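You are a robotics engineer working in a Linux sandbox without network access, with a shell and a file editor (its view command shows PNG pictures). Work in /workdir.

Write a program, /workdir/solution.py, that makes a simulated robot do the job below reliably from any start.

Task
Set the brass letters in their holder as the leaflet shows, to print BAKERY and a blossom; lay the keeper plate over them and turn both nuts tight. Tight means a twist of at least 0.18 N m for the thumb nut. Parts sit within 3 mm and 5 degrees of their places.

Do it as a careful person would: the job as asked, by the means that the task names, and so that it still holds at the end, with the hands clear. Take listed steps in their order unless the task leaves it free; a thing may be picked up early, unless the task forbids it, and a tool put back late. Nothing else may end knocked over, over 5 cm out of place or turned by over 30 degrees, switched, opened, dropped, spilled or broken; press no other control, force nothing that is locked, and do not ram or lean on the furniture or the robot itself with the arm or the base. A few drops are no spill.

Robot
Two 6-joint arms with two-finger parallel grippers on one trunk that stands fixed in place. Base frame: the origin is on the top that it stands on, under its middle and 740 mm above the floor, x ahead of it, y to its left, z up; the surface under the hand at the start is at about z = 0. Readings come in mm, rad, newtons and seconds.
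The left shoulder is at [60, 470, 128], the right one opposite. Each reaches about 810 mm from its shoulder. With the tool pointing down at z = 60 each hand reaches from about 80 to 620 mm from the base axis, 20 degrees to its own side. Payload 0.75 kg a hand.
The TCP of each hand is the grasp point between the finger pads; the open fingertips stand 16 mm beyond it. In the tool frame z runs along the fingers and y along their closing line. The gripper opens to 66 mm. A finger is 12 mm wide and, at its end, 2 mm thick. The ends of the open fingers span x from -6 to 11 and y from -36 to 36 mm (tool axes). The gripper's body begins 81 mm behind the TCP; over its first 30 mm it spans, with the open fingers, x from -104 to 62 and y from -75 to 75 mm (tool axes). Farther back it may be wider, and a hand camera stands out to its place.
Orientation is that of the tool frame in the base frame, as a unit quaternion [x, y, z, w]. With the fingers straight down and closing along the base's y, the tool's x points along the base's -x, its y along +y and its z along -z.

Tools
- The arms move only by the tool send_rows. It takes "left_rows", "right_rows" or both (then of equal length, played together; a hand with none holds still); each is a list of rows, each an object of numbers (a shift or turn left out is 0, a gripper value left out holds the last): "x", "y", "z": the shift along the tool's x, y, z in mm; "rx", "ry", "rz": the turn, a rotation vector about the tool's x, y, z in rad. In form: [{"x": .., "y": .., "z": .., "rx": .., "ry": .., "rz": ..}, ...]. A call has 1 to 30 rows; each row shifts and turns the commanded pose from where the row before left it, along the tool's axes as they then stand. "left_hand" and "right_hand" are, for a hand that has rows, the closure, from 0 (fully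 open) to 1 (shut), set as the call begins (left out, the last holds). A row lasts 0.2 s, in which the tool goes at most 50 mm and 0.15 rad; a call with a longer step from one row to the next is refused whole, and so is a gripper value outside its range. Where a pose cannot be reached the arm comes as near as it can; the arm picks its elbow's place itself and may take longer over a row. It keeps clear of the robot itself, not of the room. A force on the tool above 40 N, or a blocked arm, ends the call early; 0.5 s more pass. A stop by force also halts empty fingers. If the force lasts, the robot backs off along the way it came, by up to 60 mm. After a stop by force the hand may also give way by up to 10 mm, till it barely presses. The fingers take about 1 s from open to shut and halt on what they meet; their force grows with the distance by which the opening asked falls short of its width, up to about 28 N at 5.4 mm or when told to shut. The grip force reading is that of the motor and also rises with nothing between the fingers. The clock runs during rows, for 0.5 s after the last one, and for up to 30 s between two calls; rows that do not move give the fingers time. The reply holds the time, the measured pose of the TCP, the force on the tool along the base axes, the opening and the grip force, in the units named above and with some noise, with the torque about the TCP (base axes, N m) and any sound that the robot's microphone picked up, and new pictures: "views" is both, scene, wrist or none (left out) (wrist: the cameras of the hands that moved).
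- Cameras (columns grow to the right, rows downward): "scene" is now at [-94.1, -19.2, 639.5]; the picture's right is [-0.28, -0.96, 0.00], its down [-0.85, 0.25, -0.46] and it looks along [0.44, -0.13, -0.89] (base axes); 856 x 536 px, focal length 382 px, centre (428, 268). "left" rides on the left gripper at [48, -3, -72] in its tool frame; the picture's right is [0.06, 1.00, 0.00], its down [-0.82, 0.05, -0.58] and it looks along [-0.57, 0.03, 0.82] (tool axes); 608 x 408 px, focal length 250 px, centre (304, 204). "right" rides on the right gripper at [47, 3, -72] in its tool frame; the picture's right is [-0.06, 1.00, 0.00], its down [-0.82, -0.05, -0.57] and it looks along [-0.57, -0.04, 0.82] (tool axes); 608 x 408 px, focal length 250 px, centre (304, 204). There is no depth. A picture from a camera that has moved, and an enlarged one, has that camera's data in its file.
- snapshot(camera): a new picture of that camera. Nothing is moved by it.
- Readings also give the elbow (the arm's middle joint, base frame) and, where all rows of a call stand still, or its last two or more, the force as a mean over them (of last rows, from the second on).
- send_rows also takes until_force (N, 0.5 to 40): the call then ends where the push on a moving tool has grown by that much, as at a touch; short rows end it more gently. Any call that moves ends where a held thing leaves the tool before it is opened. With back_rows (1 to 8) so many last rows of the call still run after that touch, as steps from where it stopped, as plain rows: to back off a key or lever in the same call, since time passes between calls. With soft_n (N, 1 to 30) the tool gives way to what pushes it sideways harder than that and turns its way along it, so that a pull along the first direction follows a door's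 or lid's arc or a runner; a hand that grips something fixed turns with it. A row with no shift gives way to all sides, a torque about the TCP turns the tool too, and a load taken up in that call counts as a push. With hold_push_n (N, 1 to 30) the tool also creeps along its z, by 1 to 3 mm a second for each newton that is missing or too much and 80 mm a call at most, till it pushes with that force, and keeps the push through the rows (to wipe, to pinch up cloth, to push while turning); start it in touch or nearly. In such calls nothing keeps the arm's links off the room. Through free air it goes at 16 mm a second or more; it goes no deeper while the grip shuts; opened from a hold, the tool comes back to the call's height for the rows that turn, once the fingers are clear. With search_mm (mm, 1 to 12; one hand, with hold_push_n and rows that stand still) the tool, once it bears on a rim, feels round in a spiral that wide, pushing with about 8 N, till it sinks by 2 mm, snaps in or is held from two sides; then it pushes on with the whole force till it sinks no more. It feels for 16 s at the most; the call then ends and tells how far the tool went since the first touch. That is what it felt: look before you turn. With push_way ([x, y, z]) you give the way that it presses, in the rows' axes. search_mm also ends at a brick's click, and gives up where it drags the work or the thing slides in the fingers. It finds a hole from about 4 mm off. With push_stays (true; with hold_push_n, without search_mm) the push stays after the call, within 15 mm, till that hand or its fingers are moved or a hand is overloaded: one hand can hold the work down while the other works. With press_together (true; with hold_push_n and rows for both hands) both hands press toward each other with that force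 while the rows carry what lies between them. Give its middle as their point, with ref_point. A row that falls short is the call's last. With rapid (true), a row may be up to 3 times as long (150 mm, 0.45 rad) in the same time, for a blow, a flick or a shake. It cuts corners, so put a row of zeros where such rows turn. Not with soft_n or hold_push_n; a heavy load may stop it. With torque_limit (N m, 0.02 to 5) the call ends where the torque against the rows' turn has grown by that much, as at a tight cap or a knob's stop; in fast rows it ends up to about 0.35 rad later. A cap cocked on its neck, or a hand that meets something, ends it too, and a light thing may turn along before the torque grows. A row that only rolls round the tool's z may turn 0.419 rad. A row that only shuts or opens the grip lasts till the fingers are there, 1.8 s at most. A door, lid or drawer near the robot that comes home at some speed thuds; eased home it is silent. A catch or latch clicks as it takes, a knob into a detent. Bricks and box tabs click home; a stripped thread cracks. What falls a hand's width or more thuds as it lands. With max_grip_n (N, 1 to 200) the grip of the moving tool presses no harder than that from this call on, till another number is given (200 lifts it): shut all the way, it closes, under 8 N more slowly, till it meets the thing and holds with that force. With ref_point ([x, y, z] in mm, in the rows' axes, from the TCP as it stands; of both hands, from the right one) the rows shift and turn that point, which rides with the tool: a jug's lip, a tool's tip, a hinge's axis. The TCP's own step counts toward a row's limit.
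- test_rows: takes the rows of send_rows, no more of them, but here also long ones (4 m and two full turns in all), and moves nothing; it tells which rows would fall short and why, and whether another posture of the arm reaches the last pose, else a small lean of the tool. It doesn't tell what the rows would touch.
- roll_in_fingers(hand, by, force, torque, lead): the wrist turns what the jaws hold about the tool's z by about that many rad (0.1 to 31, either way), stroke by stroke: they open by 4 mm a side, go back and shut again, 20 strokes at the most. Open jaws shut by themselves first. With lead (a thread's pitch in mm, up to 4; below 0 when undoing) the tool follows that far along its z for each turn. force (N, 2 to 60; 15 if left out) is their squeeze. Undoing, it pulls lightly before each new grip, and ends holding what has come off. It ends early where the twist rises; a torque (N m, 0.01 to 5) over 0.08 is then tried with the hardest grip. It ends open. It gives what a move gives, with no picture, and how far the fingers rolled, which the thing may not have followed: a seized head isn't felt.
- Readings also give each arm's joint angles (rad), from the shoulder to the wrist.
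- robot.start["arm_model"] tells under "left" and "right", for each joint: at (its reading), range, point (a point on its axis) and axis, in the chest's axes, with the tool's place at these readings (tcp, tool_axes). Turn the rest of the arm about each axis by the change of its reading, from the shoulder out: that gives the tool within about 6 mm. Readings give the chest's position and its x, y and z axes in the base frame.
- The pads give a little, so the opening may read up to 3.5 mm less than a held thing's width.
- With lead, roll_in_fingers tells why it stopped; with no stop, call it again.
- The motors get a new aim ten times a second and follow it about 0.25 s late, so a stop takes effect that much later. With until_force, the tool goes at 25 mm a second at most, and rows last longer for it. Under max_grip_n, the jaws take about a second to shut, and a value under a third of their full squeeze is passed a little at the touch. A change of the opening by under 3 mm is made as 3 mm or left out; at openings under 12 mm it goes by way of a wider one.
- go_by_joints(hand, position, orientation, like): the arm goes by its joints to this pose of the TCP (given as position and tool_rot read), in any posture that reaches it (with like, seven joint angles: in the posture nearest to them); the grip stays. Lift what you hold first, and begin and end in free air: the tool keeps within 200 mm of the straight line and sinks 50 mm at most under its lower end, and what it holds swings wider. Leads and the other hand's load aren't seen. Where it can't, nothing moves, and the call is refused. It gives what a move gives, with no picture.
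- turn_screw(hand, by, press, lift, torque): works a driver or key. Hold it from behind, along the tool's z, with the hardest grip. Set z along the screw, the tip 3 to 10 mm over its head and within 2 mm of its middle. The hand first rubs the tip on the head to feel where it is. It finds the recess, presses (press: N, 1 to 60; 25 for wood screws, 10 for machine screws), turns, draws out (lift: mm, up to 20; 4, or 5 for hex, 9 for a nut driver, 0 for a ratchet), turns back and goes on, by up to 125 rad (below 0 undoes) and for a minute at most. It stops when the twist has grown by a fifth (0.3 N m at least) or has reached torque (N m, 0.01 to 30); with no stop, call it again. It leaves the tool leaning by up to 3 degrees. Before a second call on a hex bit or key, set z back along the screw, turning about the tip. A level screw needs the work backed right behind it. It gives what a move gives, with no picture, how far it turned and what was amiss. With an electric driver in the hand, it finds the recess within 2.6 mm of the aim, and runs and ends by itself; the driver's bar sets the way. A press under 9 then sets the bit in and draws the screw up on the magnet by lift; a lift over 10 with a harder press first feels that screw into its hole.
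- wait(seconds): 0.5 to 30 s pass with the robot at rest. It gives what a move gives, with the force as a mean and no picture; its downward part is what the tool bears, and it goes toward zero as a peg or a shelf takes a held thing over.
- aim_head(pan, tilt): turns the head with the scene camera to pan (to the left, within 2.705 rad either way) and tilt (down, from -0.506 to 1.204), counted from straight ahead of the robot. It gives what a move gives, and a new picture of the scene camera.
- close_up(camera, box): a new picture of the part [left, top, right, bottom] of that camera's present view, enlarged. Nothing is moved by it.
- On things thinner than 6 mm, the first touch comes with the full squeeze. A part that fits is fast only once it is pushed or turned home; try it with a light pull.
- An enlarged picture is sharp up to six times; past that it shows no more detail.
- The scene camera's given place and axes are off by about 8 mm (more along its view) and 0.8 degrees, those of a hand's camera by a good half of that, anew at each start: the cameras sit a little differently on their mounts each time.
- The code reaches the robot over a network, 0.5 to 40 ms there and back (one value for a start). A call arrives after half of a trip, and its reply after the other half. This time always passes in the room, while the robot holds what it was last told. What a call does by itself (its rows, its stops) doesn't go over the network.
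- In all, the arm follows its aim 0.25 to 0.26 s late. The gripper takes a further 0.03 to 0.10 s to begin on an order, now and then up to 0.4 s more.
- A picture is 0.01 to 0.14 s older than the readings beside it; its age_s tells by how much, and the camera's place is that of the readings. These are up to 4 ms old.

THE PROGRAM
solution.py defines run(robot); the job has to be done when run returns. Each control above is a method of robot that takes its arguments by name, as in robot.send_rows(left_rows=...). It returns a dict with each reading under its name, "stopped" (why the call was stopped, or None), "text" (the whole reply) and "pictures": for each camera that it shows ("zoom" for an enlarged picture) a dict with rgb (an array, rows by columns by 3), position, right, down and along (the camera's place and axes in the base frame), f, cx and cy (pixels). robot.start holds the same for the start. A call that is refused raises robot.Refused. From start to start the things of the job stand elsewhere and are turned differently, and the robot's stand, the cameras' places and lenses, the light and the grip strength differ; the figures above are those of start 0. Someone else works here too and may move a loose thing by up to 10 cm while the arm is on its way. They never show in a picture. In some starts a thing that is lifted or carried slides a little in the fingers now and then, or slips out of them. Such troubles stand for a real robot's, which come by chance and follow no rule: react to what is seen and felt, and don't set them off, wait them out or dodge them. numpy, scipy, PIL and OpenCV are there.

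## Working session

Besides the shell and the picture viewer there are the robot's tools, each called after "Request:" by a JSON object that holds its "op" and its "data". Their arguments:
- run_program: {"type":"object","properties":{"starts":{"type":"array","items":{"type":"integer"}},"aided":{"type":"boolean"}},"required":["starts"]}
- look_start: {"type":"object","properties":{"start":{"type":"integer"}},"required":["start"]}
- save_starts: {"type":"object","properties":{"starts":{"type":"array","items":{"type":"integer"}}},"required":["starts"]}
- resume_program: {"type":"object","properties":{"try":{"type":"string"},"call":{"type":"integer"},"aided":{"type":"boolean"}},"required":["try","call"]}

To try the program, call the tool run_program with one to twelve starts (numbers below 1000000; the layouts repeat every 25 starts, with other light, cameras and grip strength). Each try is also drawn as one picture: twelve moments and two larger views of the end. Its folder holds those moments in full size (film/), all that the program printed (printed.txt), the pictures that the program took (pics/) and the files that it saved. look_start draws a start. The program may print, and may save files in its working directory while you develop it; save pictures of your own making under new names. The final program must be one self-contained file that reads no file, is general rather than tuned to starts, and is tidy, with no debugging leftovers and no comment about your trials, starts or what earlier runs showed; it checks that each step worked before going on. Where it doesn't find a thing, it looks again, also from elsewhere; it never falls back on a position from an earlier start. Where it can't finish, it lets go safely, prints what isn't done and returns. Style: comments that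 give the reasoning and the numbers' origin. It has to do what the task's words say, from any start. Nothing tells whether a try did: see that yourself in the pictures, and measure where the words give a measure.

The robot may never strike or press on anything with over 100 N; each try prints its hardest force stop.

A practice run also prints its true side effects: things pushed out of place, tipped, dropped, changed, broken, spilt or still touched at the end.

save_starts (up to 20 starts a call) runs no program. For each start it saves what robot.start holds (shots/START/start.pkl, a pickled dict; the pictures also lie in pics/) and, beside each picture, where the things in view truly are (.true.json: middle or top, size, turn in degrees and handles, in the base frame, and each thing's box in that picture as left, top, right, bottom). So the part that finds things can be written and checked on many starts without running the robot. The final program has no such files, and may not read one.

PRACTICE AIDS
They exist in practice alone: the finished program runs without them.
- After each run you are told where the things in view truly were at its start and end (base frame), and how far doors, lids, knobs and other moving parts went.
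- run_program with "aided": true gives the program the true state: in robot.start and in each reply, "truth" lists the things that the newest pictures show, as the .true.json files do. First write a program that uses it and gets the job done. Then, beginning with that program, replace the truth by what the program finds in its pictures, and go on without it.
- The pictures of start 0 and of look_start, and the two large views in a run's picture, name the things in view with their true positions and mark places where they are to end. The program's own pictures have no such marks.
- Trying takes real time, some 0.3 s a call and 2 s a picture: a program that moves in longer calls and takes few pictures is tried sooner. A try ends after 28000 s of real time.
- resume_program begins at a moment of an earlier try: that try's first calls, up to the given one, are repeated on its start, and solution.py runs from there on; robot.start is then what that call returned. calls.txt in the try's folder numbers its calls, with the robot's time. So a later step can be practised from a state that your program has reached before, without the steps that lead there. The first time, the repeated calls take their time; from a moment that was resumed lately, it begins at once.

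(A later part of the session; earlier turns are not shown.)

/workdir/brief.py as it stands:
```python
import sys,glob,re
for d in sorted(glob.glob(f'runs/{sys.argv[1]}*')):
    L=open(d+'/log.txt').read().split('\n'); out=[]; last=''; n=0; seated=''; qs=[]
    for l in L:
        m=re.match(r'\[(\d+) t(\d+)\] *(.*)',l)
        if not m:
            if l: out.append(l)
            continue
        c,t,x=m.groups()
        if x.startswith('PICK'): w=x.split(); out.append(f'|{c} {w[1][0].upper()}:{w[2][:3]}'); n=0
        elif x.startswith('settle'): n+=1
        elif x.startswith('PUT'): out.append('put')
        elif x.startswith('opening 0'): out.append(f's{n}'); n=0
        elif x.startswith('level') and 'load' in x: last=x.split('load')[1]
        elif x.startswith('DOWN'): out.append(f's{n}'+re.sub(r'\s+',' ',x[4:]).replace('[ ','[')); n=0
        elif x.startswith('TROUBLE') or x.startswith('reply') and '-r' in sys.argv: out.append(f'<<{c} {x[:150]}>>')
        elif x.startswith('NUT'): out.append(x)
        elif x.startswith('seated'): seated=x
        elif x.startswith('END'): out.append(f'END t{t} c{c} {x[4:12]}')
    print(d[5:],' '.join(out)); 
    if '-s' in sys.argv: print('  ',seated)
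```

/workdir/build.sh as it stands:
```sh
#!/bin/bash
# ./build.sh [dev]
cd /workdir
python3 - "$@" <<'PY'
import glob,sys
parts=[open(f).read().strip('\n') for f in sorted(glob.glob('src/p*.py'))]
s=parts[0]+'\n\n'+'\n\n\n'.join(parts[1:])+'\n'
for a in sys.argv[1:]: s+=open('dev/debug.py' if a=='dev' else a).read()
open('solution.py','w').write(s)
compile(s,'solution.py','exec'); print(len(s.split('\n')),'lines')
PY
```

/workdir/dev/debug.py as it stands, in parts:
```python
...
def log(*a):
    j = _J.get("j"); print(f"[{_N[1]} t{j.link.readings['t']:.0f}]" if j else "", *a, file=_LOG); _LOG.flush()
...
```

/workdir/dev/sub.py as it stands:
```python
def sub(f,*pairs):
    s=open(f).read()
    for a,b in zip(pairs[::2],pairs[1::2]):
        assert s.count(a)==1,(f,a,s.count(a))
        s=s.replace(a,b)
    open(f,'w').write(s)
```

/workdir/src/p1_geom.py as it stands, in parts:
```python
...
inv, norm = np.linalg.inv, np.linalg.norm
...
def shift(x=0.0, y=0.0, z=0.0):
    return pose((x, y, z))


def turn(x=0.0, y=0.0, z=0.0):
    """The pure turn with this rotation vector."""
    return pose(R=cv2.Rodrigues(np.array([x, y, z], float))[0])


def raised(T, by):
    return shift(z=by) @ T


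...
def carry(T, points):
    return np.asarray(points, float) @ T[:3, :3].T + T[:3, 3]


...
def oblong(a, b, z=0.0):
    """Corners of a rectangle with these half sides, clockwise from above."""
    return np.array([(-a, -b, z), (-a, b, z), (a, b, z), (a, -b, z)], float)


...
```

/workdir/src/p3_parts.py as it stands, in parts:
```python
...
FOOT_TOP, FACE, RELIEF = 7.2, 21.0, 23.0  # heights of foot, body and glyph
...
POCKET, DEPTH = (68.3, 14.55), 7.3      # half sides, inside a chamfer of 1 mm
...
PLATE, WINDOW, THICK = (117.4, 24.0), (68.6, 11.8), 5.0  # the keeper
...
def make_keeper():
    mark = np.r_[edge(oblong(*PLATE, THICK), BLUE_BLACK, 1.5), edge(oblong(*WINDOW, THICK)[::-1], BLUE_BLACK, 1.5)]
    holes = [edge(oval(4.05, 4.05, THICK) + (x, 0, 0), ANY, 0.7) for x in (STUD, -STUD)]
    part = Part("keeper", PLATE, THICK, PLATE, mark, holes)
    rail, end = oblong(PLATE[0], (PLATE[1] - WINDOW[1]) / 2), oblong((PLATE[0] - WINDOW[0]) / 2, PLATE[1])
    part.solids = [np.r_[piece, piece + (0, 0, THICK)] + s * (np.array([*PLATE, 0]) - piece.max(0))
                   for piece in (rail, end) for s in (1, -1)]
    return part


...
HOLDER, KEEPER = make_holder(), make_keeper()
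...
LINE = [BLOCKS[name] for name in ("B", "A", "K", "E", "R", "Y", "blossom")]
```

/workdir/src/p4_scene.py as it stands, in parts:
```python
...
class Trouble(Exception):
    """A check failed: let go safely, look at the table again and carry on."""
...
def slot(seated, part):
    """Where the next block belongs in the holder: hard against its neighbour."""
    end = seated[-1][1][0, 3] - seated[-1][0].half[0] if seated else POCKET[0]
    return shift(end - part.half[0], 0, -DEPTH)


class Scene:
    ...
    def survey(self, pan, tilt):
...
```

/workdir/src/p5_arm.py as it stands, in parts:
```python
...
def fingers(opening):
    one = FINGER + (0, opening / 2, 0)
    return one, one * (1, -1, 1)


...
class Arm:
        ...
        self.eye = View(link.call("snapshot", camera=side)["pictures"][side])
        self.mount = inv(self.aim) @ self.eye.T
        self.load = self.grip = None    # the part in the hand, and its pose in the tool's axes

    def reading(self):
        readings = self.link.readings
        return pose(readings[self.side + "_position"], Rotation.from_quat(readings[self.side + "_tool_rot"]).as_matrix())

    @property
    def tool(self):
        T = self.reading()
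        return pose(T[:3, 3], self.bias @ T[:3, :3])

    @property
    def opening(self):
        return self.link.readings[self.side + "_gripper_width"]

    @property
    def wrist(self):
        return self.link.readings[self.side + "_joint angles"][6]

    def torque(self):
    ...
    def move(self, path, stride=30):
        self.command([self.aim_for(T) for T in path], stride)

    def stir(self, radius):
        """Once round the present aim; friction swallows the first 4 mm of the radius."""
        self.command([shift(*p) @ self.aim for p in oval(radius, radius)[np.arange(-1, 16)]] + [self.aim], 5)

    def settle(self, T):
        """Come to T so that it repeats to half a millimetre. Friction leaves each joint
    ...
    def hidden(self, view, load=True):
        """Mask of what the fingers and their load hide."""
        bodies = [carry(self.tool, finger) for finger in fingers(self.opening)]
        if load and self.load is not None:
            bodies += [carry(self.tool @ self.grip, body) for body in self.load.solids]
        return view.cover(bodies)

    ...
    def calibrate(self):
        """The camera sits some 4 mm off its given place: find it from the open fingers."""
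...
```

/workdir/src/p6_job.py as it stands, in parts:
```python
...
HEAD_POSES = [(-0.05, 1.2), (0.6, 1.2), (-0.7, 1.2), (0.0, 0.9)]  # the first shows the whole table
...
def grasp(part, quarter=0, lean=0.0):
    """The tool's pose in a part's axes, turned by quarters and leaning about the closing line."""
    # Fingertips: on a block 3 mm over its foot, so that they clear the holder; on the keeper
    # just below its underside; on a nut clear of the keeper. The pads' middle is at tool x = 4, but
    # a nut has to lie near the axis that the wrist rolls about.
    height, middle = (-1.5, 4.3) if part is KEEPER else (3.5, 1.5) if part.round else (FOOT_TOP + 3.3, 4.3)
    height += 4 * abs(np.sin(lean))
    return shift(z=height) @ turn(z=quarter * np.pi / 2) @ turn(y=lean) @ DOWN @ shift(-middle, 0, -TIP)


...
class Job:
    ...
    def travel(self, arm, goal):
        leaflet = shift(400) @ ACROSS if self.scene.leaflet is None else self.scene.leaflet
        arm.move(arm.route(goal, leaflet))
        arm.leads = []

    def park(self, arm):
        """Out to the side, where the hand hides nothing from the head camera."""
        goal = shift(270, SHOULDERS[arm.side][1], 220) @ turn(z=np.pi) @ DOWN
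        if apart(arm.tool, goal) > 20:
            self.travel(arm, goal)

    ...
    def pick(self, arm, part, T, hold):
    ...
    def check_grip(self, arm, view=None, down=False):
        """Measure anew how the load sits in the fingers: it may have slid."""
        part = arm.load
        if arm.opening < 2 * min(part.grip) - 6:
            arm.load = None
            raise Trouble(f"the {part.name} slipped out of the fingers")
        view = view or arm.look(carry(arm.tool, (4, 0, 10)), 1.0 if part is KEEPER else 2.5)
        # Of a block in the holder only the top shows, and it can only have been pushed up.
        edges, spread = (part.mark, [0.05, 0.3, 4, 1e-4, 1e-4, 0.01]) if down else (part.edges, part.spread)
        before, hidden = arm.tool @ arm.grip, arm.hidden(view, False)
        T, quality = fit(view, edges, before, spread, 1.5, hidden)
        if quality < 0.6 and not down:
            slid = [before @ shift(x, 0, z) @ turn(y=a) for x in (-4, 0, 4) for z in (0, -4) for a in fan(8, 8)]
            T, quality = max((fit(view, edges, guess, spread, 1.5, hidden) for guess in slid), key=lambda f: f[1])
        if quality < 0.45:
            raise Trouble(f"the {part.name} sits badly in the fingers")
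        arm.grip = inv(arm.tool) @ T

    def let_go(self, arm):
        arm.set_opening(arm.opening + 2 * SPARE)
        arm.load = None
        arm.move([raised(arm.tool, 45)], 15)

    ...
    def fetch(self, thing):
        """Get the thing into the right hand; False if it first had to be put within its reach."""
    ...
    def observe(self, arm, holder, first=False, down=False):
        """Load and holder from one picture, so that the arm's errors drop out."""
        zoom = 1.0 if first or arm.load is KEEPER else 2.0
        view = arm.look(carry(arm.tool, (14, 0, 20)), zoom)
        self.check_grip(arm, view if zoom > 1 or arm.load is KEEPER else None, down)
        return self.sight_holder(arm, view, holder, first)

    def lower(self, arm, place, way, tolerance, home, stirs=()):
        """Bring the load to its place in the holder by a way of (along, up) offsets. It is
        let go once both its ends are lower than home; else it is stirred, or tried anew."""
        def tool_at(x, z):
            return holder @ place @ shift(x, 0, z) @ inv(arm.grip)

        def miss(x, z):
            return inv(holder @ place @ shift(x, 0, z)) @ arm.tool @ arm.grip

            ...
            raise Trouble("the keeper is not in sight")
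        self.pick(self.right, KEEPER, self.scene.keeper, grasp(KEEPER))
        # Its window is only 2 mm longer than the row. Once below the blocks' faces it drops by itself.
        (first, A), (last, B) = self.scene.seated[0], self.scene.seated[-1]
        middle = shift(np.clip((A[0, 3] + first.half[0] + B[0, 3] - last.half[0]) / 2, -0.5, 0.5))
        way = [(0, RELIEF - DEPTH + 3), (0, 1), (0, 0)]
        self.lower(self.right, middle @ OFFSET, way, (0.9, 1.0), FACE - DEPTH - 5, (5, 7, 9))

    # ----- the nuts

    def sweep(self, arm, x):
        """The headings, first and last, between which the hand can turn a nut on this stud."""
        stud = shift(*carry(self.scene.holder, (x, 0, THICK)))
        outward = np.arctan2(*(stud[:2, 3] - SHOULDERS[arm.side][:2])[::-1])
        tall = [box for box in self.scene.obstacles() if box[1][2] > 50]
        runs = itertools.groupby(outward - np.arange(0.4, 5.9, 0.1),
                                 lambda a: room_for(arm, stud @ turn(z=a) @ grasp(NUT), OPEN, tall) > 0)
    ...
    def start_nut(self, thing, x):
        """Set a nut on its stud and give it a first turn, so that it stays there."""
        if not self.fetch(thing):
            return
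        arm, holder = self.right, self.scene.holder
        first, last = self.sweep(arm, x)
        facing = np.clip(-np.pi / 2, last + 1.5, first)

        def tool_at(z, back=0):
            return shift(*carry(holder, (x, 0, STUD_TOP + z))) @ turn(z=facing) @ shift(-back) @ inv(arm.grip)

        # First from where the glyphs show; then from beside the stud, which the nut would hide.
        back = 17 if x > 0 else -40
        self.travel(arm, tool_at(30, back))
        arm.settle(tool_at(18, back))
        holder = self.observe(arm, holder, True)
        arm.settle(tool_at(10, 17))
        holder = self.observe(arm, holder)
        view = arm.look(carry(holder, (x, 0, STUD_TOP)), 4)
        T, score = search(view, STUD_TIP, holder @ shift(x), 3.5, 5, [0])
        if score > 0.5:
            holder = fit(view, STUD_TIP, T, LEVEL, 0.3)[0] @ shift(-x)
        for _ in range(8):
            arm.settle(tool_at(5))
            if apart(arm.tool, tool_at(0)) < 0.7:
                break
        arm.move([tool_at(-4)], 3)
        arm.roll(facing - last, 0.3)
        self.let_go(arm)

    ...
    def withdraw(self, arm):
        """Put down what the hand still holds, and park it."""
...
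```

Request:
{"op": "resume_program", "data": {"try": "017_start0", "call": 347}}

```text
start 0: the program ran to its end; ended at 785 s after 161 calls; force stops 0; side effects: none; picture: runs/018_start0/film.png
truly, at the start (base frame, mm): letter b block middle [324.0, 171.0, 12.0], turned 20.0 degrees; letter a block middle [-9.0, -131.0, 12.0], turned 118.0 degrees; letter k block middle [179.0, 214.0, 12.0], turned -90.0 degrees; letter e block middle [277.0, 20.0, 12.0], turned -103.0 degrees; letter r block middle [223.0, -477.0, 12.0], turned 126.0 degrees; letter y block middle [154.0, 119.0, 12.0], turned -99.0 degrees; blossom block middle [201.0, -341.0, 12.0], turned -2.0 degrees; keeper plate middle [255.0, -193.0, 17.0], turned -91.0 degrees; thumb nut middle [101.0, 333.0, 5.0], turned 2.0 degrees; thumb nut middle [288.0, -357.0, 5.0], turned 45.0 degrees; leaflet middle [478.0, -164.0, 133.0], turned -102.0 degrees; keeper rest middle [255.0, -193.0, 7.0], turned -91.0 degrees; type holder middle [160.0, -110.0, 20.0], turned -90.0 degrees; letter p block middle [70.0, 80.0, 12.0], turned -86.0 degrees; letter f block middle [80.0, -380.0, 12.0], turned -85.0 degrees; gold foil reel middle [560.0, -440.0, 50.0], turned 90.0 degrees
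truly, at the end (base frame, mm): letter b block middle [160.0, -171.0, 26.0], turned -90.0 degrees; letter a block middle [160.0, -152.0, 26.0], turned -90.0 degrees; letter k block middle [160.0, -131.0, 26.0], turned -90.0 degrees; letter e block middle [159.0, -112.0, 26.0], turned -90.0 degrees; letter r block middle [159.0, -93.0, 26.0], turned -90.0 degrees; letter y block middle [160.0, -73.0, 26.0], turned -89.0 degrees; blossom block middle [160.0, -53.0, 26.0], turned 91.0 degrees; keeper plate middle [146.0, -112.0, 45.0], turned -90.0 degrees; thumb nut middle [101.0, 333.0, 5.0], turned 2.0 degrees; thumb nut middle [288.0, -357.0, 5.0], turned 45.0 degrees; cake slice blank right side middle [218.0, 642.0, 1.0], turned to -0.0 degrees (shut 90.0, open 0.0); letter f block middle [80.0, -380.0, 12.0], turned -85.0 degrees; cake slice blank right ear middle [109.0, 610.0, 1.0], turned to -0.0 degrees (shut 107.0, open 0.0); cake slice blank middle [208.0, 700.0, 1.0], turned -90.0 degrees; silver foil reel middle [540.0, -520.0, 30.0], turned 90.0 degrees; gold foil reel middle [560.0, -440.0, 50.0], turned 90.0 degrees
truly, parts that move: cake slice blank right side turns from 90 (shut) to 0 (open) degrees: -0 at the start, -0 to -0 on the way, -0 at the end; cake slice blank right ear turns from 107 (shut) to 0 (open) degrees: -0 at the start, -0 to -0 on the way, -0 at the end
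```

```bash
cd /workdir; python3 brief.py 018; cat runs/018_start0/printed.txt | tail -20; grep -n "DOWN\|STIR\|TROUBLE\|SURVEY" runs/018_start0/log.txt | cut -c1-150 | head -30
```

```text
018_start0 NUT OFFSET (0, 0, 0) |16 R:kee s2 s2 [-0. 0.1 1.9 -4.7 -0.3 0.2] NUT covered True |42 R:kee <<48 TROUBLE the keeper is not where it was>> NUT OFFSET (1.5, 0, 0) |54 R:kee <<62 TROUBLE the keeper is not where it was>> NUT OFFSET (-1.5, 0, 0) |69 R:kee <<77 TROUBLE the keeper is not where it was>> NUT OFFSET (0, 1.8, 0) |84 R:kee <<94 TROUBLE the keeper is not where it was>> NUT OFFSET (0, -1.8, 0) |101 R:kee s2 s2 [0.1 -0.6 4.5 0.2 3.6 0.4] s0 [5.2 0.5 6.3 2.5 3.2 0.9] <<121 TROUBLE the right arm was stopped: stopped in row 7 (right hand): the held thing left the tool; the commanded pose is now the measured one>> NUT OFFSET (0, 0, 1.2) |127 R:kee s4 <<139 TROUBLE the fingers missed the keeper>> NUT OFFSET (0, 0, -1.2) <<145 TROUBLE the keeper is not in sight>> NUT OFFSET (1.2, 1.2, 0.8) <<149 TROUBLE the keeper is not in sight>> NUT OFFSET (-1.2, -1.2, 0.8) <<153 TROUBLE the keeper is not in sight>> NUT OFFSET (2.5, 0, 0) <<158 TROUBLE the keeper is not in sight>> NUT OFFSET (0, 3, 0) <<161 TROUBLE the keeper is not in sight>>
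8:[16 t548] SURVEY holder [ 160.2 -109.2   21. ] h-90.1 tilt[ 0. -0.] keeper [ 255.2 -193.    14. ] h-91.0 tilt[-0.  0.] cov False nuts [] leaflet [ 3
43:[33 t580] DOWN [-0.   0.1  1.9 -4.7 -0.3  0.2]
49:[42 t592] SURVEY holder [ 160.  -109.1   21. ] h-90.1 tilt[ 0. -0.] keeper [ 159.4 -110.8   21. ] h-89.8 tilt[-0.  0.] cov True nuts [] leaflet [ 3
62:[48 t606] TROUBLE the keeper is not where it was
67:[54 t615] SURVEY holder [ 160.  -109.1   21. ] h-90.1 tilt[ 0. -0.] keeper [ 159.4 -110.9   21. ] h-89.8 tilt[-0.  0.] cov True nuts [] leaflet [ 3
82:[62 t630] TROUBLE the keeper is not where it was
87:[69 t639] SURVEY holder [ 160.  -109.1   21. ] h-90.1 tilt[ 0. -0.] keeper [ 159.4 -110.8   21. ] h-89.8 tilt[-0.  0.] cov True nuts [] leaflet [ 3
102:[77 t654] TROUBLE the keeper is not where it was
107:[84 t664] SURVEY holder [ 160.  -109.1   21. ] h-90.1 tilt[ 0. -0.] keeper [ 159.4 -110.9   21. ] h-89.8 tilt[-0.  0.] cov True nuts [] leaflet [ 
125:[94 t681] TROUBLE the keeper is not where it was
130:[101 t691] SURVEY holder [ 160.  -109.1   21. ] h-90.1 tilt[ 0. -0.] keeper [ 159.4 -110.9   21. ] h-89.8 tilt[-0.  0.] cov True nuts [] leaflet [
165:[118 t722] DOWN [ 0.1 -0.6  4.5  0.2  3.6  0.4]
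166:[119 t726] STIR 5 [160.  -97.9  44.2] F[ 1.   1.4 11.2]
171:[120 t726] DOWN [5.2 0.5 6.3 2.5 3.2 0.9]
173:[121 t729] TROUBLE the right arm was stopped: stopped in row 7 (right hand): the held thing left the tool; the commanded pose is now the measured 
178:[127 t738] SURVEY holder [ 158.3 -110.    21. ] h-90.7 tilt[ 0. -0.] keeper [ 155.3 -111.9   21. ] h-89.7 tilt[-0. -0.] cov False nuts [] leaflet 
199:[139 t763] TROUBLE the fingers missed the keeper
204:[145 t773] SURVEY holder [ 159.7 -109.9   21. ] h-89.8 tilt[ 0. -0.] keeper None cov False nuts [] leaflet [ 387.5 -147.5    0. ] h-102.0 tilt[0. 
207:[145 t773] TROUBLE the keeper is not in sight
209:[149 t775] SURVEY holder [ 159.7 -109.9   21. ] h-89.8 tilt[ 0. -0.] keeper None cov False nuts [] leaflet [ 387.5 -147.5    0. ] h-102.0 tilt[0. 
212:[149 t775] TROUBLE the keeper is not in sight
214:[153 t778] SURVEY holder [ 159.7 -109.9   21. ] h-89.8 tilt[ 0. -0.] keeper None cov False nuts [] leaflet [ 387.5 -147.5    0. ] h-102.0 tilt[0. 
217:[153 t778] TROUBLE the keeper is not in sight
219:[158 t781] SURVEY holder [ 159.7 -109.9   21. ] h-89.8 tilt[ 0. -0.] keeper None cov False nuts [] leaflet [ 387.5 -147.5    0. ] h-102.0 tilt[0. 
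222:[158 t781] TROUBLE the keeper is not in sight
224:[161 t784] SURVEY holder [ 159.7 -109.9   21. ] h-89.8 tilt[ 0. -0.] keeper None cov False nuts [] leaflet [ 387.5 -147.5    0. ] h-102.0 tilt[0. 
227:[161 t784] TROUBLE the keeper is not in sight
```

```bash
cd /workdir; sed -n '20,62p;155,200p' runs/018_start0/log.txt | cut -c1-170
```

```text
[22 t566]   level [ 255.4 -193.4   15.4] h-91.6 tilt[0. 0.] bias [ 1.  -0.3  0. ]
[23 t567]  move right [ 255.5 -189.1   29.9] err [1.  0.8 0.1] r[-0.1 -0.1  0.3] F[0.8 0.2 2. ]
[24 t569]  opening 0.0 -> 47.2
[25 t570]  move right [ 255.6 -188.7   84.2] err [ -4.3  -4.  -11.8] r[-1.5  1.1  0.2] F[ 0.5 -0.9 -4.5]
[26 t570]   fit3 check_grip q0.85 d [-0.2  0.3 -0.1] r[-0.1  0.4  0.1]
[26 t570]   grip [  4.4   0.3 -13.9] r[-0.2  0.4 -0.2] w47.2
[27 t574]  move right [ 159.8 -105.2   73.6] err [-1.   0.6 -4.2] r[-0.2 -0.3  0.5] F[0.3 0.9 1. ]
[28 t576]  settle right [ 159.8 -105.2   63.6] err [ 0.9  0.5 -3.2] r[ 0.   0.1 -0.2] lead [-8.   2.4 -1.4] F[0.5 0.9 1.2]
[29 t576]   fit4 check_grip q0.78 d [ 0.1 -0.   0.1] r[-0.2  0.  -0. ]
[29 t576]   grip [  4.6   0.3 -13.8] r[-0.4  0.4 -0.2] w47.2
[29 t576]   search sight_holder s0.53 d [ 2.7  0.7 -0. ] r[ 0. -0. -1.]
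[29 t576]   fit5 sight_holder q0.96 d [ 1.2 -0.2  3. ] r[-0.8 -0.3  0.4]
[29 t576]   level [ 161.1 -112.9   23.9] h-90.6 tilt[-0.  0.] bias [ 1.3 -1.1  0. ] load [-3.6  0.  22.7] r[0.5 0.3 0.4]
[30 t578]  settle right [ 160.8 -108.7   56.4] err [ 0.  -0.4 -0.3] r[-0.1 -0.2  0.1] lead [-8.   2.7 -1.1] F[0.7 0.5 1.4]
[31 t578]   fit6 check_grip q0.70 d [-0.3 -0.  -0.1] r[ 0.4 -0.1 -0. ]
[31 t578]   grip [  4.2   0.3 -13.8] r[-0.   0.4 -0.3] w47.2
[31 t578]   fit7 sight_holder q0.96 d [-0.1 -0.   0.2] r[ 0.1 -0.   0.1]
[31 t578]   level [ 161.1 -112.8   24.1] h-90.5 tilt[-0. -0.] bias [ 1.3 -1.   0. ] load [ 0.7  0.1 18.2] r[ 0.5 -0.2 -0.1]
[32 t580]  move right [ 160.8 -109.    37.9] err [-0.4  1.3  0.9] r[-0.2 -0.3  0.1] F[0.5 0.4 1.7]
[33 t580]   fit8 check_grip q0.80 d [1.  0.2 1. ] r[-5.  -0.   0.1]
[33 t580]   grip [  5.3   0.5 -12.8] r[-5.   0.3 -0.1] w47.2
[33 t580]   fit9 sight_holder q0.97 d [ 0.4 -0.3 -0. ] r[0.  0.1 0. ]
[33 t580]   level [ 160.8 -113.2   24.1] h-90.5 tilt[ 0. -0.] bias [ 1.2 -1.   0. ] load [-0.   0.1  1.9] r[-4.7 -0.3  0.2]
[33 t580] DOWN [-0.   0.1  1.9 -4.7 -0.3  0.2]
[34 t582]  opening 61.2 -> 61.2
[35 t583]  move right [ 160.1 -107.8   83.5] err [ -3.9  -4.7 -10.1] r[-1.6  0.5  0.4] F[ 0.7 -0.6 -3.3]
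[36 t585]  opening 75.2 -> 66.1
[37 t586]  move right [ 156.5 -112.3  119.7] err [ -3.8  -1.9 -11.6] r[-1.6  0.3  0.6] F[ 1.1  0.2 -3.2]
[38 t591]  move right [ 270. -470.  220.] err [-9.4  2.8 -0.7] r[0.4 1.1 1.2] F[-0.9  0.3 -2.7]
[42 t592] SURVEY holder [ 160.  -109.1   21. ] h-90.1 tilt[ 0. -0.] keeper [ 159.4 -110.8   21. ] h-89.8 tilt[-0.  0.] cov True nuts [] leaflet [ 387.5 -147.5    0. ] h-1
[42 t592]    seated B:1.58,0.1,1.1 A:-0.14,0.0,1.0 K:-0.19,0.1,0.9 E:-0.09,-0.1,1.1 R:-0.14,-0.1,0.8 Y:-0.18,-0.2,0.8 bl:-0.83,-0.3,0.5
[42 t592]    loose nut:288,-358,1 ?:-77,-340,-0 P:70,80,-86 nut:101,334,-3 ?:-89,420,-0 ?:137,420,-0
[42 t592] NUT covered True
[42 t592] PICK right keeper [ 160.  -109.1   21. ] h-90.1 tilt[ 0. -0.] hold [-4.3  0.  14.5] r[-0.  0.  0.]
[43 t600]  move right [ 160.  -104.8   72. ] err [ 0.1 -0.6  1.2] r[ 0.  -0.3 -0.3] F[0.9 0.  2.3]
[44 t601]  opening 62.0 -> 61.9
[45 t603]  settle right [ 160.  -104.8   67. ] err [0.6 0.7 1. ] r[ 0.  0. -0.] lead [-8.6  2.  -2.1] F[0.3 0.8 1.6]
[46 t603]   search sight s0.57 d [-8.   1.3  0. ] r[-0. -0.  0.]
[46 t603]   fit10 sight q0.79 d [ 2.7 -0.1  3.4] r[-7.6 -0.2 -0.2]
[46 t603]   level [ 167.  -103.7   24.9] h-90.3 tilt[-0.  0.] bias [ 1.4 -8.6  0.1]
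[47 t606]  settle right [167.  -99.4  50.9] err [0.7 0.1 0. ] r[ 0.1  0.  -0.3] lead [-9.3  1.9 -2.1] F[0.6 0.5 2.1]
[48 t606]   fit11 sight q0.78 d [-0.2 -2.6 -1. ] r[14.   0.2  0.1]
[48 t606] TROUBLE the keeper is not where it was
[115 t719]  settle right [ 160.6 -100.1   60. ] err [-0.3  0.7 -1.1] r[0.2 0.1 0.2] lead [-7.2  2.7 -1.3] F[-0.6 -1.9  0.1]
[116 t719]   fit27 check_grip q0.77 d [-0.  -0.   0.1] r[ 0.3 -0.1 -0. ]
[116 t719]   grip [ 13.2   0.5 -16.3] r[ 4.1  0.4 -0.2] w47.2
[116 t719]   fit28 sight_holder q0.94 d [-0.1 -0.4 -0.3] r[ 0.   0.1 -0.1]
[116 t719]   level [ 161.4 -112.9   24.7] h-90.3 tilt[ 0. -0.] bias [ 2.2 -2.3 -0. ] load [-0.2 -1.7 18. ] r[0.2 0.  0.3]
[117 t722]  move right [ 160.3 -100.1   40.9] err [-0.1  2.1  4.3] r[ 0.4 -0.3  0.2] F[ 0.  -0.3  7.9]
[118 t722]   fit29 check_grip q0.49 d [2.3 1.1 0.6] r[1.4 3.  0. ]
[118 t722]   grip [ 15.4   1.6 -16.1] r[ 4.1  3.7 -0.1] w45.8
[118 t722]   fit30 sight_holder q0.95 d [ 0.4 -0.1 -0.1] r[ 0.   0.1 -0.2]
[118 t722]   level [ 161.3 -113.4   24.6] h-90.4 tilt[ 0. -0.] bias [ 2.1 -2.2 -0. ] load [ 0.1 -0.6  4.5] r[0.2 3.6 0.4]
[118 t722] DOWN [ 0.1 -0.6  4.5  0.2  3.6  0.4]
[119 t726] STIR 5 [160.  -97.9  44.2] F[ 1.   1.4 11.2]
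[120 t726]   fit31 check_grip q0.54 d [ 0.2  0.1 -0.8] r[-1.   2.3 -0. ]
[120 t726]   grip [ 20.4   2.2 -13.4] r[6.7 3.8 0.3] w45.8
[120 t726]   fit32 sight_holder q0.93 d [-0.2 -0.4 -0.1] r[ 0.   0.1 -0.1]
[120 t726]   level [ 160.9 -113.2   24.5] h-90.5 tilt[ 0. -0.] bias [ 2.  -2.2 -0. ] load [5.2 0.5 6.3] r[2.5 3.2 0.9]
[120 t726] DOWN [5.2 0.5 6.3 2.5 3.2 0.9]
[121 t729]   reply send_rows {} | right joints allow a turn about the tool's z of: [3.316, -2.618] stopped in row 7 (right hand): the held thing left the tool; the comman
[121 t729] TROUBLE the right arm was stopped: stopped in row 7 (right hand): the held thing left the tool; the commanded pose is now the measured one
[122 t731]  opening 38.8 -> 38.5
[123 t732]  move right [ 159.8 -101.3   93.1] err [ -7.   -1.9 -11.6] r[-1.   1.4  0.6] F[ 0.8  0.2 -2.9]
[124 t737]  move right [ 270. -470.  220.] err [-9.3  5.8 -7.7] r[1.4 2.4 1.3] F[-0.1  0.1 -2.4]
[124 t737] NUT OFFSET (0, 0, 1.2)
[127 t738] SURVEY holder [ 158.3 -110.    21. ] h-90.7 tilt[ 0. -0.] keeper [ 155.3 -111.9   21. ] h-89.7 tilt[-0. -0.] cov False nuts [] leaflet [ 387.5 -147.5    0. ] h
[127 t738]    seated 
[127 t738]    loose nut:288,-358,1 ?:-77,-340,-0 P:70,80,-86 nut:101,334,-3 ?:-83,420,-0 ?:137,420,-0
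[127 t738] PICK right keeper [ 155.3 -111.9   21. ] h-89.7 tilt[-0. -0.] hold [-4.3  0.  14.5] r[-0.  0.  0.]
[128 t745]  move right [ 155.3 -107.6   72. ] err [-5.8  6.   1.1] r[0.8 1.3 0.1] F[0.1 0.9 2.7]
[129 t747]  opening 62.0 -> 62.3
[130 t749]  settle right [ 155.3 -107.6   67. ] err [-5.   4.4  0.1] r[0.9 1.1 0. ] lead [-2.2 -1.8 -1.4] F[0.1 0.9 2.6]
[131 t749]   search sight s0.48 d [-11.3   2.    0. ] r[ 0.  -0.  -1.5]
[131 t749]   fit33 sight q0.63 d [4.3 0.2 4.5] r[ 2.1 -0.2  0.2]
[131 t749]   level [ 155.8 -104.7   25.3] h-91.0 tilt[-0. -0.] bias [ 2.2 -0.1 -0.1]
[132 t751]  settle right [ 155.9 -100.4   51.3] err [-1.2 -0.2 -0.7] r[0.2 0.2 0.1] lead [-1.  -1.6 -0.7] F[1.3 1.4 1.5]
[133 t751]   fit34 sight q0.63 d [1.9 0.3 1.2] r[ 2.1  0.8 -0.3]
[133 t751]   level [ 155.3 -106.9   26.5] h-91.2 tilt[ 0. -0.] bias [ 1.5  2.  -0.1]
[134 t753]  settle right [ 155.4 -102.6   52.5] err [0.6 0.4 1.3] r[ 0.1  0.1 -0.1] lead [-2.2 -2.1 -2.3] F[0.5 1.3 1.8]
[135 t753]   fit35 sight q0.63 d [ 1.2 -0.   0.3] r[ 0.2 -0.1 -0.1]
[135 t753]   level [ 155.1 -108.1   26.9] h-91.3 tilt[-0. -0.] bias [ 1.5  2.2 -0.1]
[136 t755]  settle right [ 155.2 -103.8   52.9] err [-1.4 -0.   0.7] r[ 0.  -0.2  0.1] lead [-0.4 -1.8 -2.2] F[-0.5  0.8  1.5]
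[137 t755]   fit36 sight q0.62 d [1.2 0.2 0.8] r[1.8 0.  0. ]
[137 t755]   level [ 154.4 -109.3   27.6] h-91.3 tilt[-0. -0.] bias [ 1.6  4.1 -0.1]
[138 t756]  move right [ 154.5 -105.    42.1] err [0.2 0.1 0.3] r[0.1 0.2 0.6] F[1.4 0.8 2.5]
[139 t763]  opening 0.0 -> 25.5
[139 t763] TROUBLE the fingers missed the keeper
[140 t766]  opening 39.5 -> 39.5
```

```bash
cd /workdir; cat > /tmp/e.py <<'EOF'
import re
exec(open('dev/sub.py').read())
s=open('src/p6_job.py').read()
a=s.index("    def lower(self"); b=s.index("    # ----- the nuts")
s=s[:a]+'''    def approach(self, arm, place):
        """Carry the load to this place in the holder's axes; returns the holder as the hand sees it."""
        goal = self.scene.holder @ place @ inv(arm.grip)
        self.travel(arm, raised(goal, 10))
        arm.settle(goal)
        return self.observe(arm, self.scene.holder, True)

    def align(self, arm, holder, place, tolerance):
        """Correct until all corners of the load are within the tolerance (along, across) of this place."""
        corners = arm.load.body
        for _ in range(8):
            arm.settle(holder @ place @ inv(arm.grip))
            holder = self.observe(arm, holder)
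            if (np.abs(carry(inv(holder @ place) @ arm.held, corners) - corners)[:, :2] < tolerance).all():
                break
        return holder

    def set_block(self, thing):
        if not self.fetch(thing):
            return
        arm, place = self.right, slot(self.scene.seated, thing.part)

        def tool_at(x, z):
            return holder @ place @ shift(x, 0, z) @ inv(arm.grip)

        # An empty holder is known by its end, which shows only from further along.
        holder = self.approach(arm, place @ shift(0 if self.scene.seated else 40, 0, RELIEF + 14))
        for _ in range(4):
            # The whole row has 1 mm of play. So each block comes down beside its neighbour and
            # closes up as it sinks; the last has to lean on it before it meets the rim.
            holder = self.align(arm, holder, place @ shift(-2.5, 0, RELIEF + 4), (1.5, 0.8))
            gap = 0 if thing.part is LINE[-1] else 1
            arm.move([tool_at(-2.5, RELIEF - 3), tool_at(-gap, DEPTH + 1), tool_at(1, 0), tool_at(1, -2)], 4)
            holder = self.observe(arm, holder, down=True)
            if (inv(holder @ place) @ arm.held)[2, 3] < DEPTH / 2.5:
                return self.let_go(arm)
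            # Up and away from the neighbour, so as not to drag it along.
            arm.move([tool_at(-5, 6), tool_at(-5, RELIEF + 14)], 10)
        raise Trouble(f"the {thing.part.name} doesn't go home")

    def sink_keeper(self, arm, holder, goal, z):
        """Lower the keeper to this height, stirring it if it catches; True if both ends got there."""
        arm.move([raised(goal, z)], 4)
        for radius in (0, 5, 7):
            if radius:
                arm.stir(radius)
            ends = carry(inv(self.observe(arm, holder)) @ arm.held, oblong(WINDOW[0], 0))
            if ends[:, 2].max() < z + 2.8:
                return True
        return False

    def lay_keeper(self):
        if self.scene.keeper is None:
            raise Trouble("the keeper is not in sight")
        arm = self.right
        self.pick(arm, KEEPER, self.scene.keeper, grasp(KEEPER))
        # Its window is only 2 mm longer than the row, so aim at the row's middle.
        (first, A), (last, B) = self.scene.seated[0], self.scene.seated[-1]
        place = shift(np.clip((A[0, 3] + first.half[0] + B[0, 3] - last.half[0]) / 2, -0.5, 0.5)) @ OFFSET
        holder = self.approach(arm, raised(place, RELIEF - DEPTH + 13))
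        for _ in range(4):
            holder = self.align(arm, holder, raised(place, RELIEF - DEPTH + 3), (0.9, 1.0))
            goal = holder @ place @ inv(arm.grip)
            # In short stages: pressed onto the blocks with 10 N it would twist out of the fingers.
            if all(self.sink_keeper(arm, holder, goal, z) for z in (FACE - DEPTH - 4, THICK)):
                arm.move([raised(goal, 2)], 4)
                return self.let_go(arm)
            arm.move([raised(goal, RELIEF + 10)], 10)
        raise Trouble("the keeper doesn't go home")

'''+s[b:]
open('src/p6_job.py','w').write(s)
sub('src/p6_job.py','''        back = 17 if x > 0 else -40
        self.travel(arm, tool_at(30, back))
        arm.settle(tool_at(18, back))
        holder = self.observe(arm, holder, True)
''','''        holder = self.approach(arm, inv(holder) @ tool_at(18, 17 if x > 0 else -40) @ arm.grip)
''',"before, hidden = arm.tool @ arm.grip, arm.hidden(view, False)","before, hidden = arm.held, arm.hidden(view, False)",
"(-1.5, 4.3) if part is KEEPER","(-2.0, 4.3) if part is KEEPER")
sub('src/p5_arm.py','''    @property
    def opening(self):''','''    @property
    def held(self):
        return self.tool @ self.grip

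    @property
    def opening(self):''',"carry(self.tool @ self.grip, body)","carry(self.held, body)")
sub('src/p3_parts.py','''    rail, end = oblong''','''    part.spread[3] = 1e-4               # so narrow that its roll doesn't show
    rail, end = oblong''')
EOF
python3 /tmp/e.py
cat > dev/k1.py <<'EOF'
OFFS = [(0,0,0),(1.5,0,0),(-1.5,0,0),(0,1.8,0),(0,-1.8,0),(0,0,1.2),(0,0,-1.2),(1.2,1.2,0.8),(-1.2,-1.2,0.8),(0,0,0),(0,0,0),(0,0,0),(2.5,0,0),(0,3,0)]
def run(robot):
    global OFFSET
    j = _J["j"] = Job(robot)
    for arm in (j.left, j.right): j.park(arm); arm.calibrate()
    lg = j.let_go
    def fake(arm):
        log("NUT IN"); arm.move([raised(arm.tool, 40)], 5); j.check_grip(arm)
    for off in OFFS:
        OFFSET = shift(off[0], off[1]) @ turn(z=np.radians(off[2]))
        log("NUT OFFSET", off)
        try:
            j.scene.survey(*HEAD_POSES[0])
            j.let_go = fake
            j.lay_keeper()
        except Trouble as t: pass
        j.let_go = lg
        try: j.withdraw(j.right)
        except Trouble as t: break
EOF
./build.sh dev dev/k1.py
```

```text
1268 lines
```

Request:
{"op": "resume_program", "data": {"try": "017_start0", "call": 347}}

```text
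start 0: the program ran to its end; ended at 1517 s after 697 calls; force stops 0; side effects: none; picture: runs/019_start0/film.png
truly, at the start (base frame, mm): letter b block middle [324.0, 171.0, 12.0], turned 20.0 degrees; letter a block middle [-9.0, -131.0, 12.0], turned 118.0 degrees; letter k block middle [179.0, 214.0, 12.0], turned -90.0 degrees; letter e block middle [277.0, 20.0, 12.0], turned -103.0 degrees; letter r block middle [223.0, -477.0, 12.0], turned 126.0 degrees; letter y block middle [154.0, 119.0, 12.0], turned -99.0 degrees; blossom block middle [201.0, -341.0, 12.0], turned -2.0 degrees; keeper plate middle [255.0, -193.0, 17.0], turned -91.0 degrees; thumb nut middle [101.0, 333.0, 5.0], turned 2.0 degrees; thumb nut middle [288.0, -357.0, 5.0], turned 45.0 degrees; leaflet middle [478.0, -164.0, 133.0], turned -102.0 degrees; keeper rest middle [255.0, -193.0, 7.0], turned -91.0 degrees; type holder middle [160.0, -110.0, 20.0], turned -90.0 degrees; letter p block middle [70.0, 80.0, 12.0], turned -86.0 degrees; letter f block middle [80.0, -380.0, 12.0], turned -85.0 degrees; gold foil reel middle [560.0, -440.0, 50.0], turned 90.0 degrees
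truly, at the end (base frame, mm): letter b block middle [160.0, -170.0, 26.0], turned -89.0 degrees; letter a block middle [160.0, -151.0, 26.0], turned -89.0 degrees; letter k block middle [159.0, -130.0, 26.0], turned -89.0 degrees; letter e block middle [159.0, -111.0, 26.0], turned -89.0 degrees; letter r block middle [159.0, -92.0, 26.0], turned -89.0 degrees; letter y block middle [159.0, -73.0, 26.0], turned -89.0 degrees; blossom block middle [159.0, -52.0, 26.0], turned 91.0 degrees; keeper plate middle [270.0, -189.0, 12.0], turned -81.0 degrees; thumb nut middle [101.0, 333.0, 5.0], turned 2.0 degrees; thumb nut middle [288.0, -357.0, 5.0], turned 45.0 degrees; cake slice blank right side middle [218.0, 642.0, 1.0], turned to -0.0 degrees (shut 90.0, open 0.0); letter f block middle [80.0, -380.0, 12.0], turned -85.0 degrees; cake slice blank right ear middle [109.0, 610.0, 1.0], turned to -0.0 degrees (shut 107.0, open 0.0); cake slice blank middle [208.0, 700.0, 1.0], turned -90.0 degrees; keeper rest middle [240.0, -207.0, 7.0], turned -89.0 degrees; silver foil reel middle [540.0, -520.0, 30.0], turned 90.0 degrees
truly, parts that move: cake slice blank right side turns from 90 (shut) to 0 (open) degrees: -0 at the start, -0 to -0 on the way, -0 at the end; cake slice blank right ear turns from 107 (shut) to 0 (open) degrees: -0 at the start, -0 to -0 on the way, -0 at the end; cake slice blank heel wall turns from 90 (shut) to 0 (open) degrees: -0 at the start, -0 to -0 on the way, -0 at the end
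```

```bash
cd /workdir; grep "DOWN\|STIR\|TROUBLE\|NUT" runs/019_start0/log.txt | sed 's/\[\([0-9]*\) t[0-9]*\]/\1/; s/  */ /g' | cut -c1-75 | tr '\n' ';' | sed 's/;[0-9]* NUT OFFSET/\n\n/g'
```

```text
6 NUT OFFSET (0, 0, 0);48 DOWN [1.5 0.5 8.6 0.1 1.6 1. ];50 DOWN [-1.5 -0.2 6. 0.1 0.1 0.4];51 NUT IN

 (1.5, 0, 0);89 DOWN [-1.6 -0.3 13.3 0.4 0.9 0.7];90 STIR 5 [ 160.2 -109. 46. ] F[2.6 6.2 5.6];91 DOWN [-2. -0.5 8.7 0.2 4.9 0.8];92 STIR 7 [ 160.2 -109.2 45.9] F[0.7 6.6 4.8];93 DOWN [-2.3 -0.4 9. 0.1 4.7 0.8];112 DOWN [ 0.6 1.2 12.9 0. -0.4 0.3];113 STIR 5 [ 159.8 -105.1 40. ] F[ 1.3 7.7 -1.7];114 DOWN [ 3.7 0. 3.7 -0. 0.4 0.2];116 DOWN [ 5.2 0.1 2.6 -0.1 0.5 0.3];117 NUT IN

 (-1.5, 0, 0);152 DOWN [-2.7 0.5 10.7 -0. 0.9 0.1];154 DOWN [-3.6 0.5 7.2 0.1 4. 0.2];155 STIR 5 [ 159.6 -108.4 43.3] F[-0.2 2.2 5.2];156 DOWN [-1.2 -0.3 4.4 -0.1 4.1 0.9];157 STIR 7 [ 160.4 -108.4 38.6] F[ 2. 7.6 -2.1];158 DOWN [-2.1 0.2 1.1 -0.1 0.9 0.4];159 NUT IN

 (0, 1.8, 0);194 DOWN [-1.2 2.3 12.9 0.1 0.5 0.4];195 STIR 5 [ 162.5 -107.7 48.6] F[0.6 3.5 8.6];196 DOWN [-3.1 1.8 12.1 -0.1 -0.4 0.5];197 STIR 7 [ 160.6 -107.9 41.7] F[ 2.2 9.7 -1.1];198 DOWN [-2.1 0.3 4.7 -0.5 1.5 0.6];200 DOWN [-3.5 0.1 3.6 -0.4 1.6 0.5];201 NUT IN

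 (0, -1.8, 0);238 DOWN [ 0.1 -2.6 12.6 0.1 -0.1 0.2];239 STIR 5 [ 158.2 -110.6 47.8] F[0.3 4. 8.2];240 DOWN [-1.8 -2.1 12.3 0.2 -0.4 0.6];241 STIR 7 [ 158.6 -108.4 47.6] F[1.4 5.4 7.9];242 DOWN [-4.4 -1.9 12.4 0.2 -0.3 0.8];247 DOWN [ 0.7 -1.9 13.5 0.2 0.1 0.2];248 STIR 5 [ 158.5 -109.9 47.6] F[2.3 3.8 9.1];249 DOWN [-2.9 -1.9 12.6 0.1 -0.4 0.5];250 STIR 7 [ 157.1 -109.4 46.8] F[-1. 3.4 9.4];251 DOWN [-3.8 -3.2 12.4 0.2 -0.7 0.8];262 DOWN [-0.9 -1.6 13.8 0.1 0.1 0.4];263 STIR 5 [ 158.7 -109.8 46.9] F[1.5 3.4 9.5];264 DOWN [-3.1 -2. 12.7 0.2 -0.2 0.4];265 STIR 7 [ 157.4 -109.1 45.9] F[-0.7 2.5 10.4];266 DOWN [-3.8 -3.1 12.4 0. -0.6 0.5];275 DOWN [ 0.5 -1.4 13.7 0.1 0.1 0.2];276 STIR 5 [ 158.7 -110.4 45.8] F[0.4 5.6 7.3];277 DOWN [-3. -2. 12.8 0.3 -0.2 0.5];278 STIR 7 [ 157.7 -109. 45.1] F[0. 5.5 6.9];279 DOWN [-4.1 -3.1 12.5 0.3 -0.6 0.7];280 TROUBLE the keeper doesn't go home

 (0, 0, 1.2);313 DOWN [-0.4 -0.3 12.3 0.1 0.2 1.6];314 STIR 5 [ 160.3 -109.1 48.8] F[1.4 3.8 9. ];315 DOWN [-1.9 -0.1 12.4 0.2 0.3 1.7];316 STIR 7 [ 158.5 -107.4 47.7] F[0.2 5.1 6.6];317 DOWN [-3.9 -1.9 12.6 0. 0.4 1.9];322 DOWN [-1. -0.4 13.5 0. 0.6 1.4];323 STIR 5 [ 160. -108.8 47.2] F[1.6 3.3 9.5];324 DOWN [-2.4 -0.4 12.4 -0. -0.2 1.9];325 STIR 7 [ 158.9 -107.1 45.7] F[0.3 4.9 7.9];326 DOWN [-3.9 -1.4 12.5 -0.1 0.2 1.8];331 DOWN [-0.1 -0.4 13.8 0.2 0.5 1.6];332 STIR 5 [ 159.9 -107.6 45.7] F[-0.2 2.8 8.8];333 DOWN [-2.7 -0.5 12.5 0.4 -0.3 1.9];334 STIR 7 [ 158.7 -107. 45.2] F[1.3 4.6 7.7];335 DOWN [-3.6 -1.8 12.4 0. 0.3 1.9];342 DOWN [-2.4 -0.1 12.7 0.1 -0.3 1.4];343 STIR 5 [ 160.3 -106.6 45. ] F[0.5 4.8 9. ];344 DOWN [-3.7 -0.3 12.5 0.3 -0.5 1.6];345 STIR 7 [ 158.8 -106.7 43.8] F[1.6 4.5 7.6];346 DOWN [-3.9 -1.9 12.4 0.1 -0. 1.5];348 DOWN [-4.2 -1.9 12.1 0.1 0.3 1.5];349 STIR 5 [ 158.8 -106.5 41.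 ] F[-0.3 1.5 12.7];350 DOWN [-3.6 -1.4 11.6 0.2 0.5 1.3];351 STIR 7 [ 158.8 -105.6 41. ] F[-0.8 4.5 10.7];352 DOWN [-3.8 -1.5 11.6 0. 0.7 1.4];353 TROUBLE the keeper doesn't go home

 (0, 0, -1.2);386 DOWN [-0.4 -0.3 13.2 0.3 0.8 -1. ];387 STIR 5 [ 160.4 -107.9 49.7] F[ 0.3 1.7 12.2];388 DOWN [-3.1 0. 13.2 0.4 0.8 -0.5];389 STIR 7 [ 160.6 -109.2 41.3] F[ 2.8 11.2 -2.1];390 DOWN [-2.3 0.7 4.7 0.1 0.7 0.5];392 DOWN [-1.9 0.5 4.1 0.1 0.7 0.4];393 NUT IN

 (1.2, 1.2, 0.8);429 DOWN [-0.3 2. 12.8 0.2 0.8 1.1];430 STIR 5 [ 162.5 -108.9 50. ] F[ 2.6 3.5 10.8];431 DOWN [-2.9 1.9 13. -0. 0.8 1.4];432 STIR 7 [ 160.5 -108.8 43.1] F[ 1.2 9.8 -0.1];433 DOWN [-3.3 -0.5 6.4 -0.6 3. 0.6];435 DOWN [-3.3 -0.5 6.1 -0.5 3.2 0.6];436 STIR 5 [ 160.3 -108.7 41.9] F[0.3 4.1 9.3];437 DOWN [-1.5 -0.2 5. -0.3 4.2 0.9];438 STIR 7 [ 160.3 -108.6 41.6] F[0.6 4.7 7.2];439 DOWN [-2.1 -0.3 5.6 -0.5 3.7 0.7];448 DOWN [-0.9 1.7 12.5 0.2 0.6 1.1];449 STIR 5 [ 161. -108.1 47.9] F[1.5 3.8 9.3];450 DOWN [-1.1 0.9 12.3 0. 0.4 1.5];451 STIR 7 [ 160.2 -107. 47.8] F[1.5 3.4 9.9];452 DOWN [-2.3 0.1 12.8 -0.3 0.4 1.2];459 DOWN [-0.1 1.1 13.2 0.1 0.3 1.2];460 STIR 5 [ 161.2 -108.6 48.5] F[0. 2.8 9.5];461 DOWN [-0.8 1.2 13.4 -0.1 0.5 1.3];462 STIR 7 [ 160.9 -107.4 48.3] F[1.3 5.6 7. ];463 DOWN [-2. 0.8 13.4 -0.1 0.5 1.6];470 DOWN [ 1. 0.6 13.3 -0.1 0.7 0.9];471 STIR 5 [ 161.4 -106.9 47.9] F[ 0.6 3.9 11.8];472 DOWN [-2.1 1.3 13.2 -0.1 0.8 1.3];473 STIR 7 [ 161.3 -105.5 47.7] F[ 1.9 6.9 10.1];474 DOWN [-2.9 1.3 13.1 0.4 0.6 1.4];475 TROUBLE the keeper doesn't go home

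 (-1.2, -1.2, 0.8);516 DOWN [-2.2 -1.3 12.8 -0.1 -0.2 0.8];517 STIR 5 [ 159.4 -107.8 50.2] F[-0.5 1.7 8.9];518 DOWN [-3.6 -1. 12.3 -0.1 0.3 1.6];519 STIR 7 [ 159.2 -106.8 49.7] F[1. 2.8 9.1];520 DOWN [-3.8 -1. 12.5 -0.1 0.5 2.3];525 DOWN [-1.6 -0.4 12.2 0. -0.1 1.2];527 DOWN [-1.3 0.2 7.9 0.1 4.4 1.5];528 STIR 5 [ 159.9 -108.5 45.4] F[2.1 3.6 6.8];529 DOWN [-2.5 -0.5 8.5 0.1 4.2 1.1];530 STIR 7 [ 159.9 -108. 45.2] F[1.6 4.9 7.2];531 DOWN [-3.2 -0.6 8.6 0. 4. 1.1];538 DOWN [-0.8 -0.8 12.1 0.1 -0.2 0.9];540 DOWN [-1.9 -0.4 8.1 0.1 4.3 1. ];541 STIR 5 [ 158.9 -106.5 44.5] F[ 1.4 3.8 10.3];542 DOWN [-2.1 -0.6 7.5 0.1 4.5 0.9];543 STIR 7 [ 159.2 -105.5 44. ] F[ 2. 4.3 10.3];544 DOWN [-2.8 -0.6 7.8 -0. 4.5 0.9];555 DOWN [ 0. -0.4 12.5 -0. -1. 1.2];556 STIR 5 [ 156.5 -102.9 47.1] F[1. 3.3 9.7];557 DOWN [ 0. -2.9 12.8 0.2 -0.6 1.2];558 STIR 7 [ 156.7 -102.2 47. ] F[1. 6.1 8.7];559 DOWN [-0.1 -3.2 13. 0.1 -0.2 1.1];560 TROUBLE the keeper doesn't go home

 (0, 0, 0);595 DOWN [-1.9 -0.1 13.3 0. 0.9 0.3];596 STIR 5 [ 159.8 -108.6 43.8] F[1.7 5.1 0.4];597 DOWN [-1. 0.1 4.5 -0.3 4.3 1.1];599 DOWN [-0.9 0.1 4.3 -0.3 4.4 1.2];600 STIR 5 [ 159.8 -108.6 43.3] F[0.6 3.4 9.4];601 DOWN [-1.1 0.1 4.3 -0.3 4.3 1.1];602 STIR 7 [ 160.5 -108.5 37.6] F[ 2.4 8.6 -1.3];603 DOWN [-2.5 0.5 1.3 -0.6 0.3 0.6];604 NUT IN

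 (0, 0, 0);642 DOWN [-1.5 0.3 12.1 0. 0.3 0.7];644 DOWN [-2.2 -0.3 7.6 0. 3.8 0.5];645 STIR 5 [ 159.6 -107.9 44.2] F[1.6 3.3 5.9];646 DOWN [-1.7 -0. 4.2 -0.1 4.2 1.1];647 STIR 7 [ 160.2 -108.4 41.6] F[1.4 6.7 1.7];648 DOWN [-2.2 0.4 2.2 0. 2.5 0.8];649 NUT IN

 (0, 0, 0);671 TROUBLE the keeper is not where it was

 (2.5, 0, 0);682 TROUBLE the keeper is not where it was

 (0, 3, 0);694 TROUBLE the keeper is not where it was;
```

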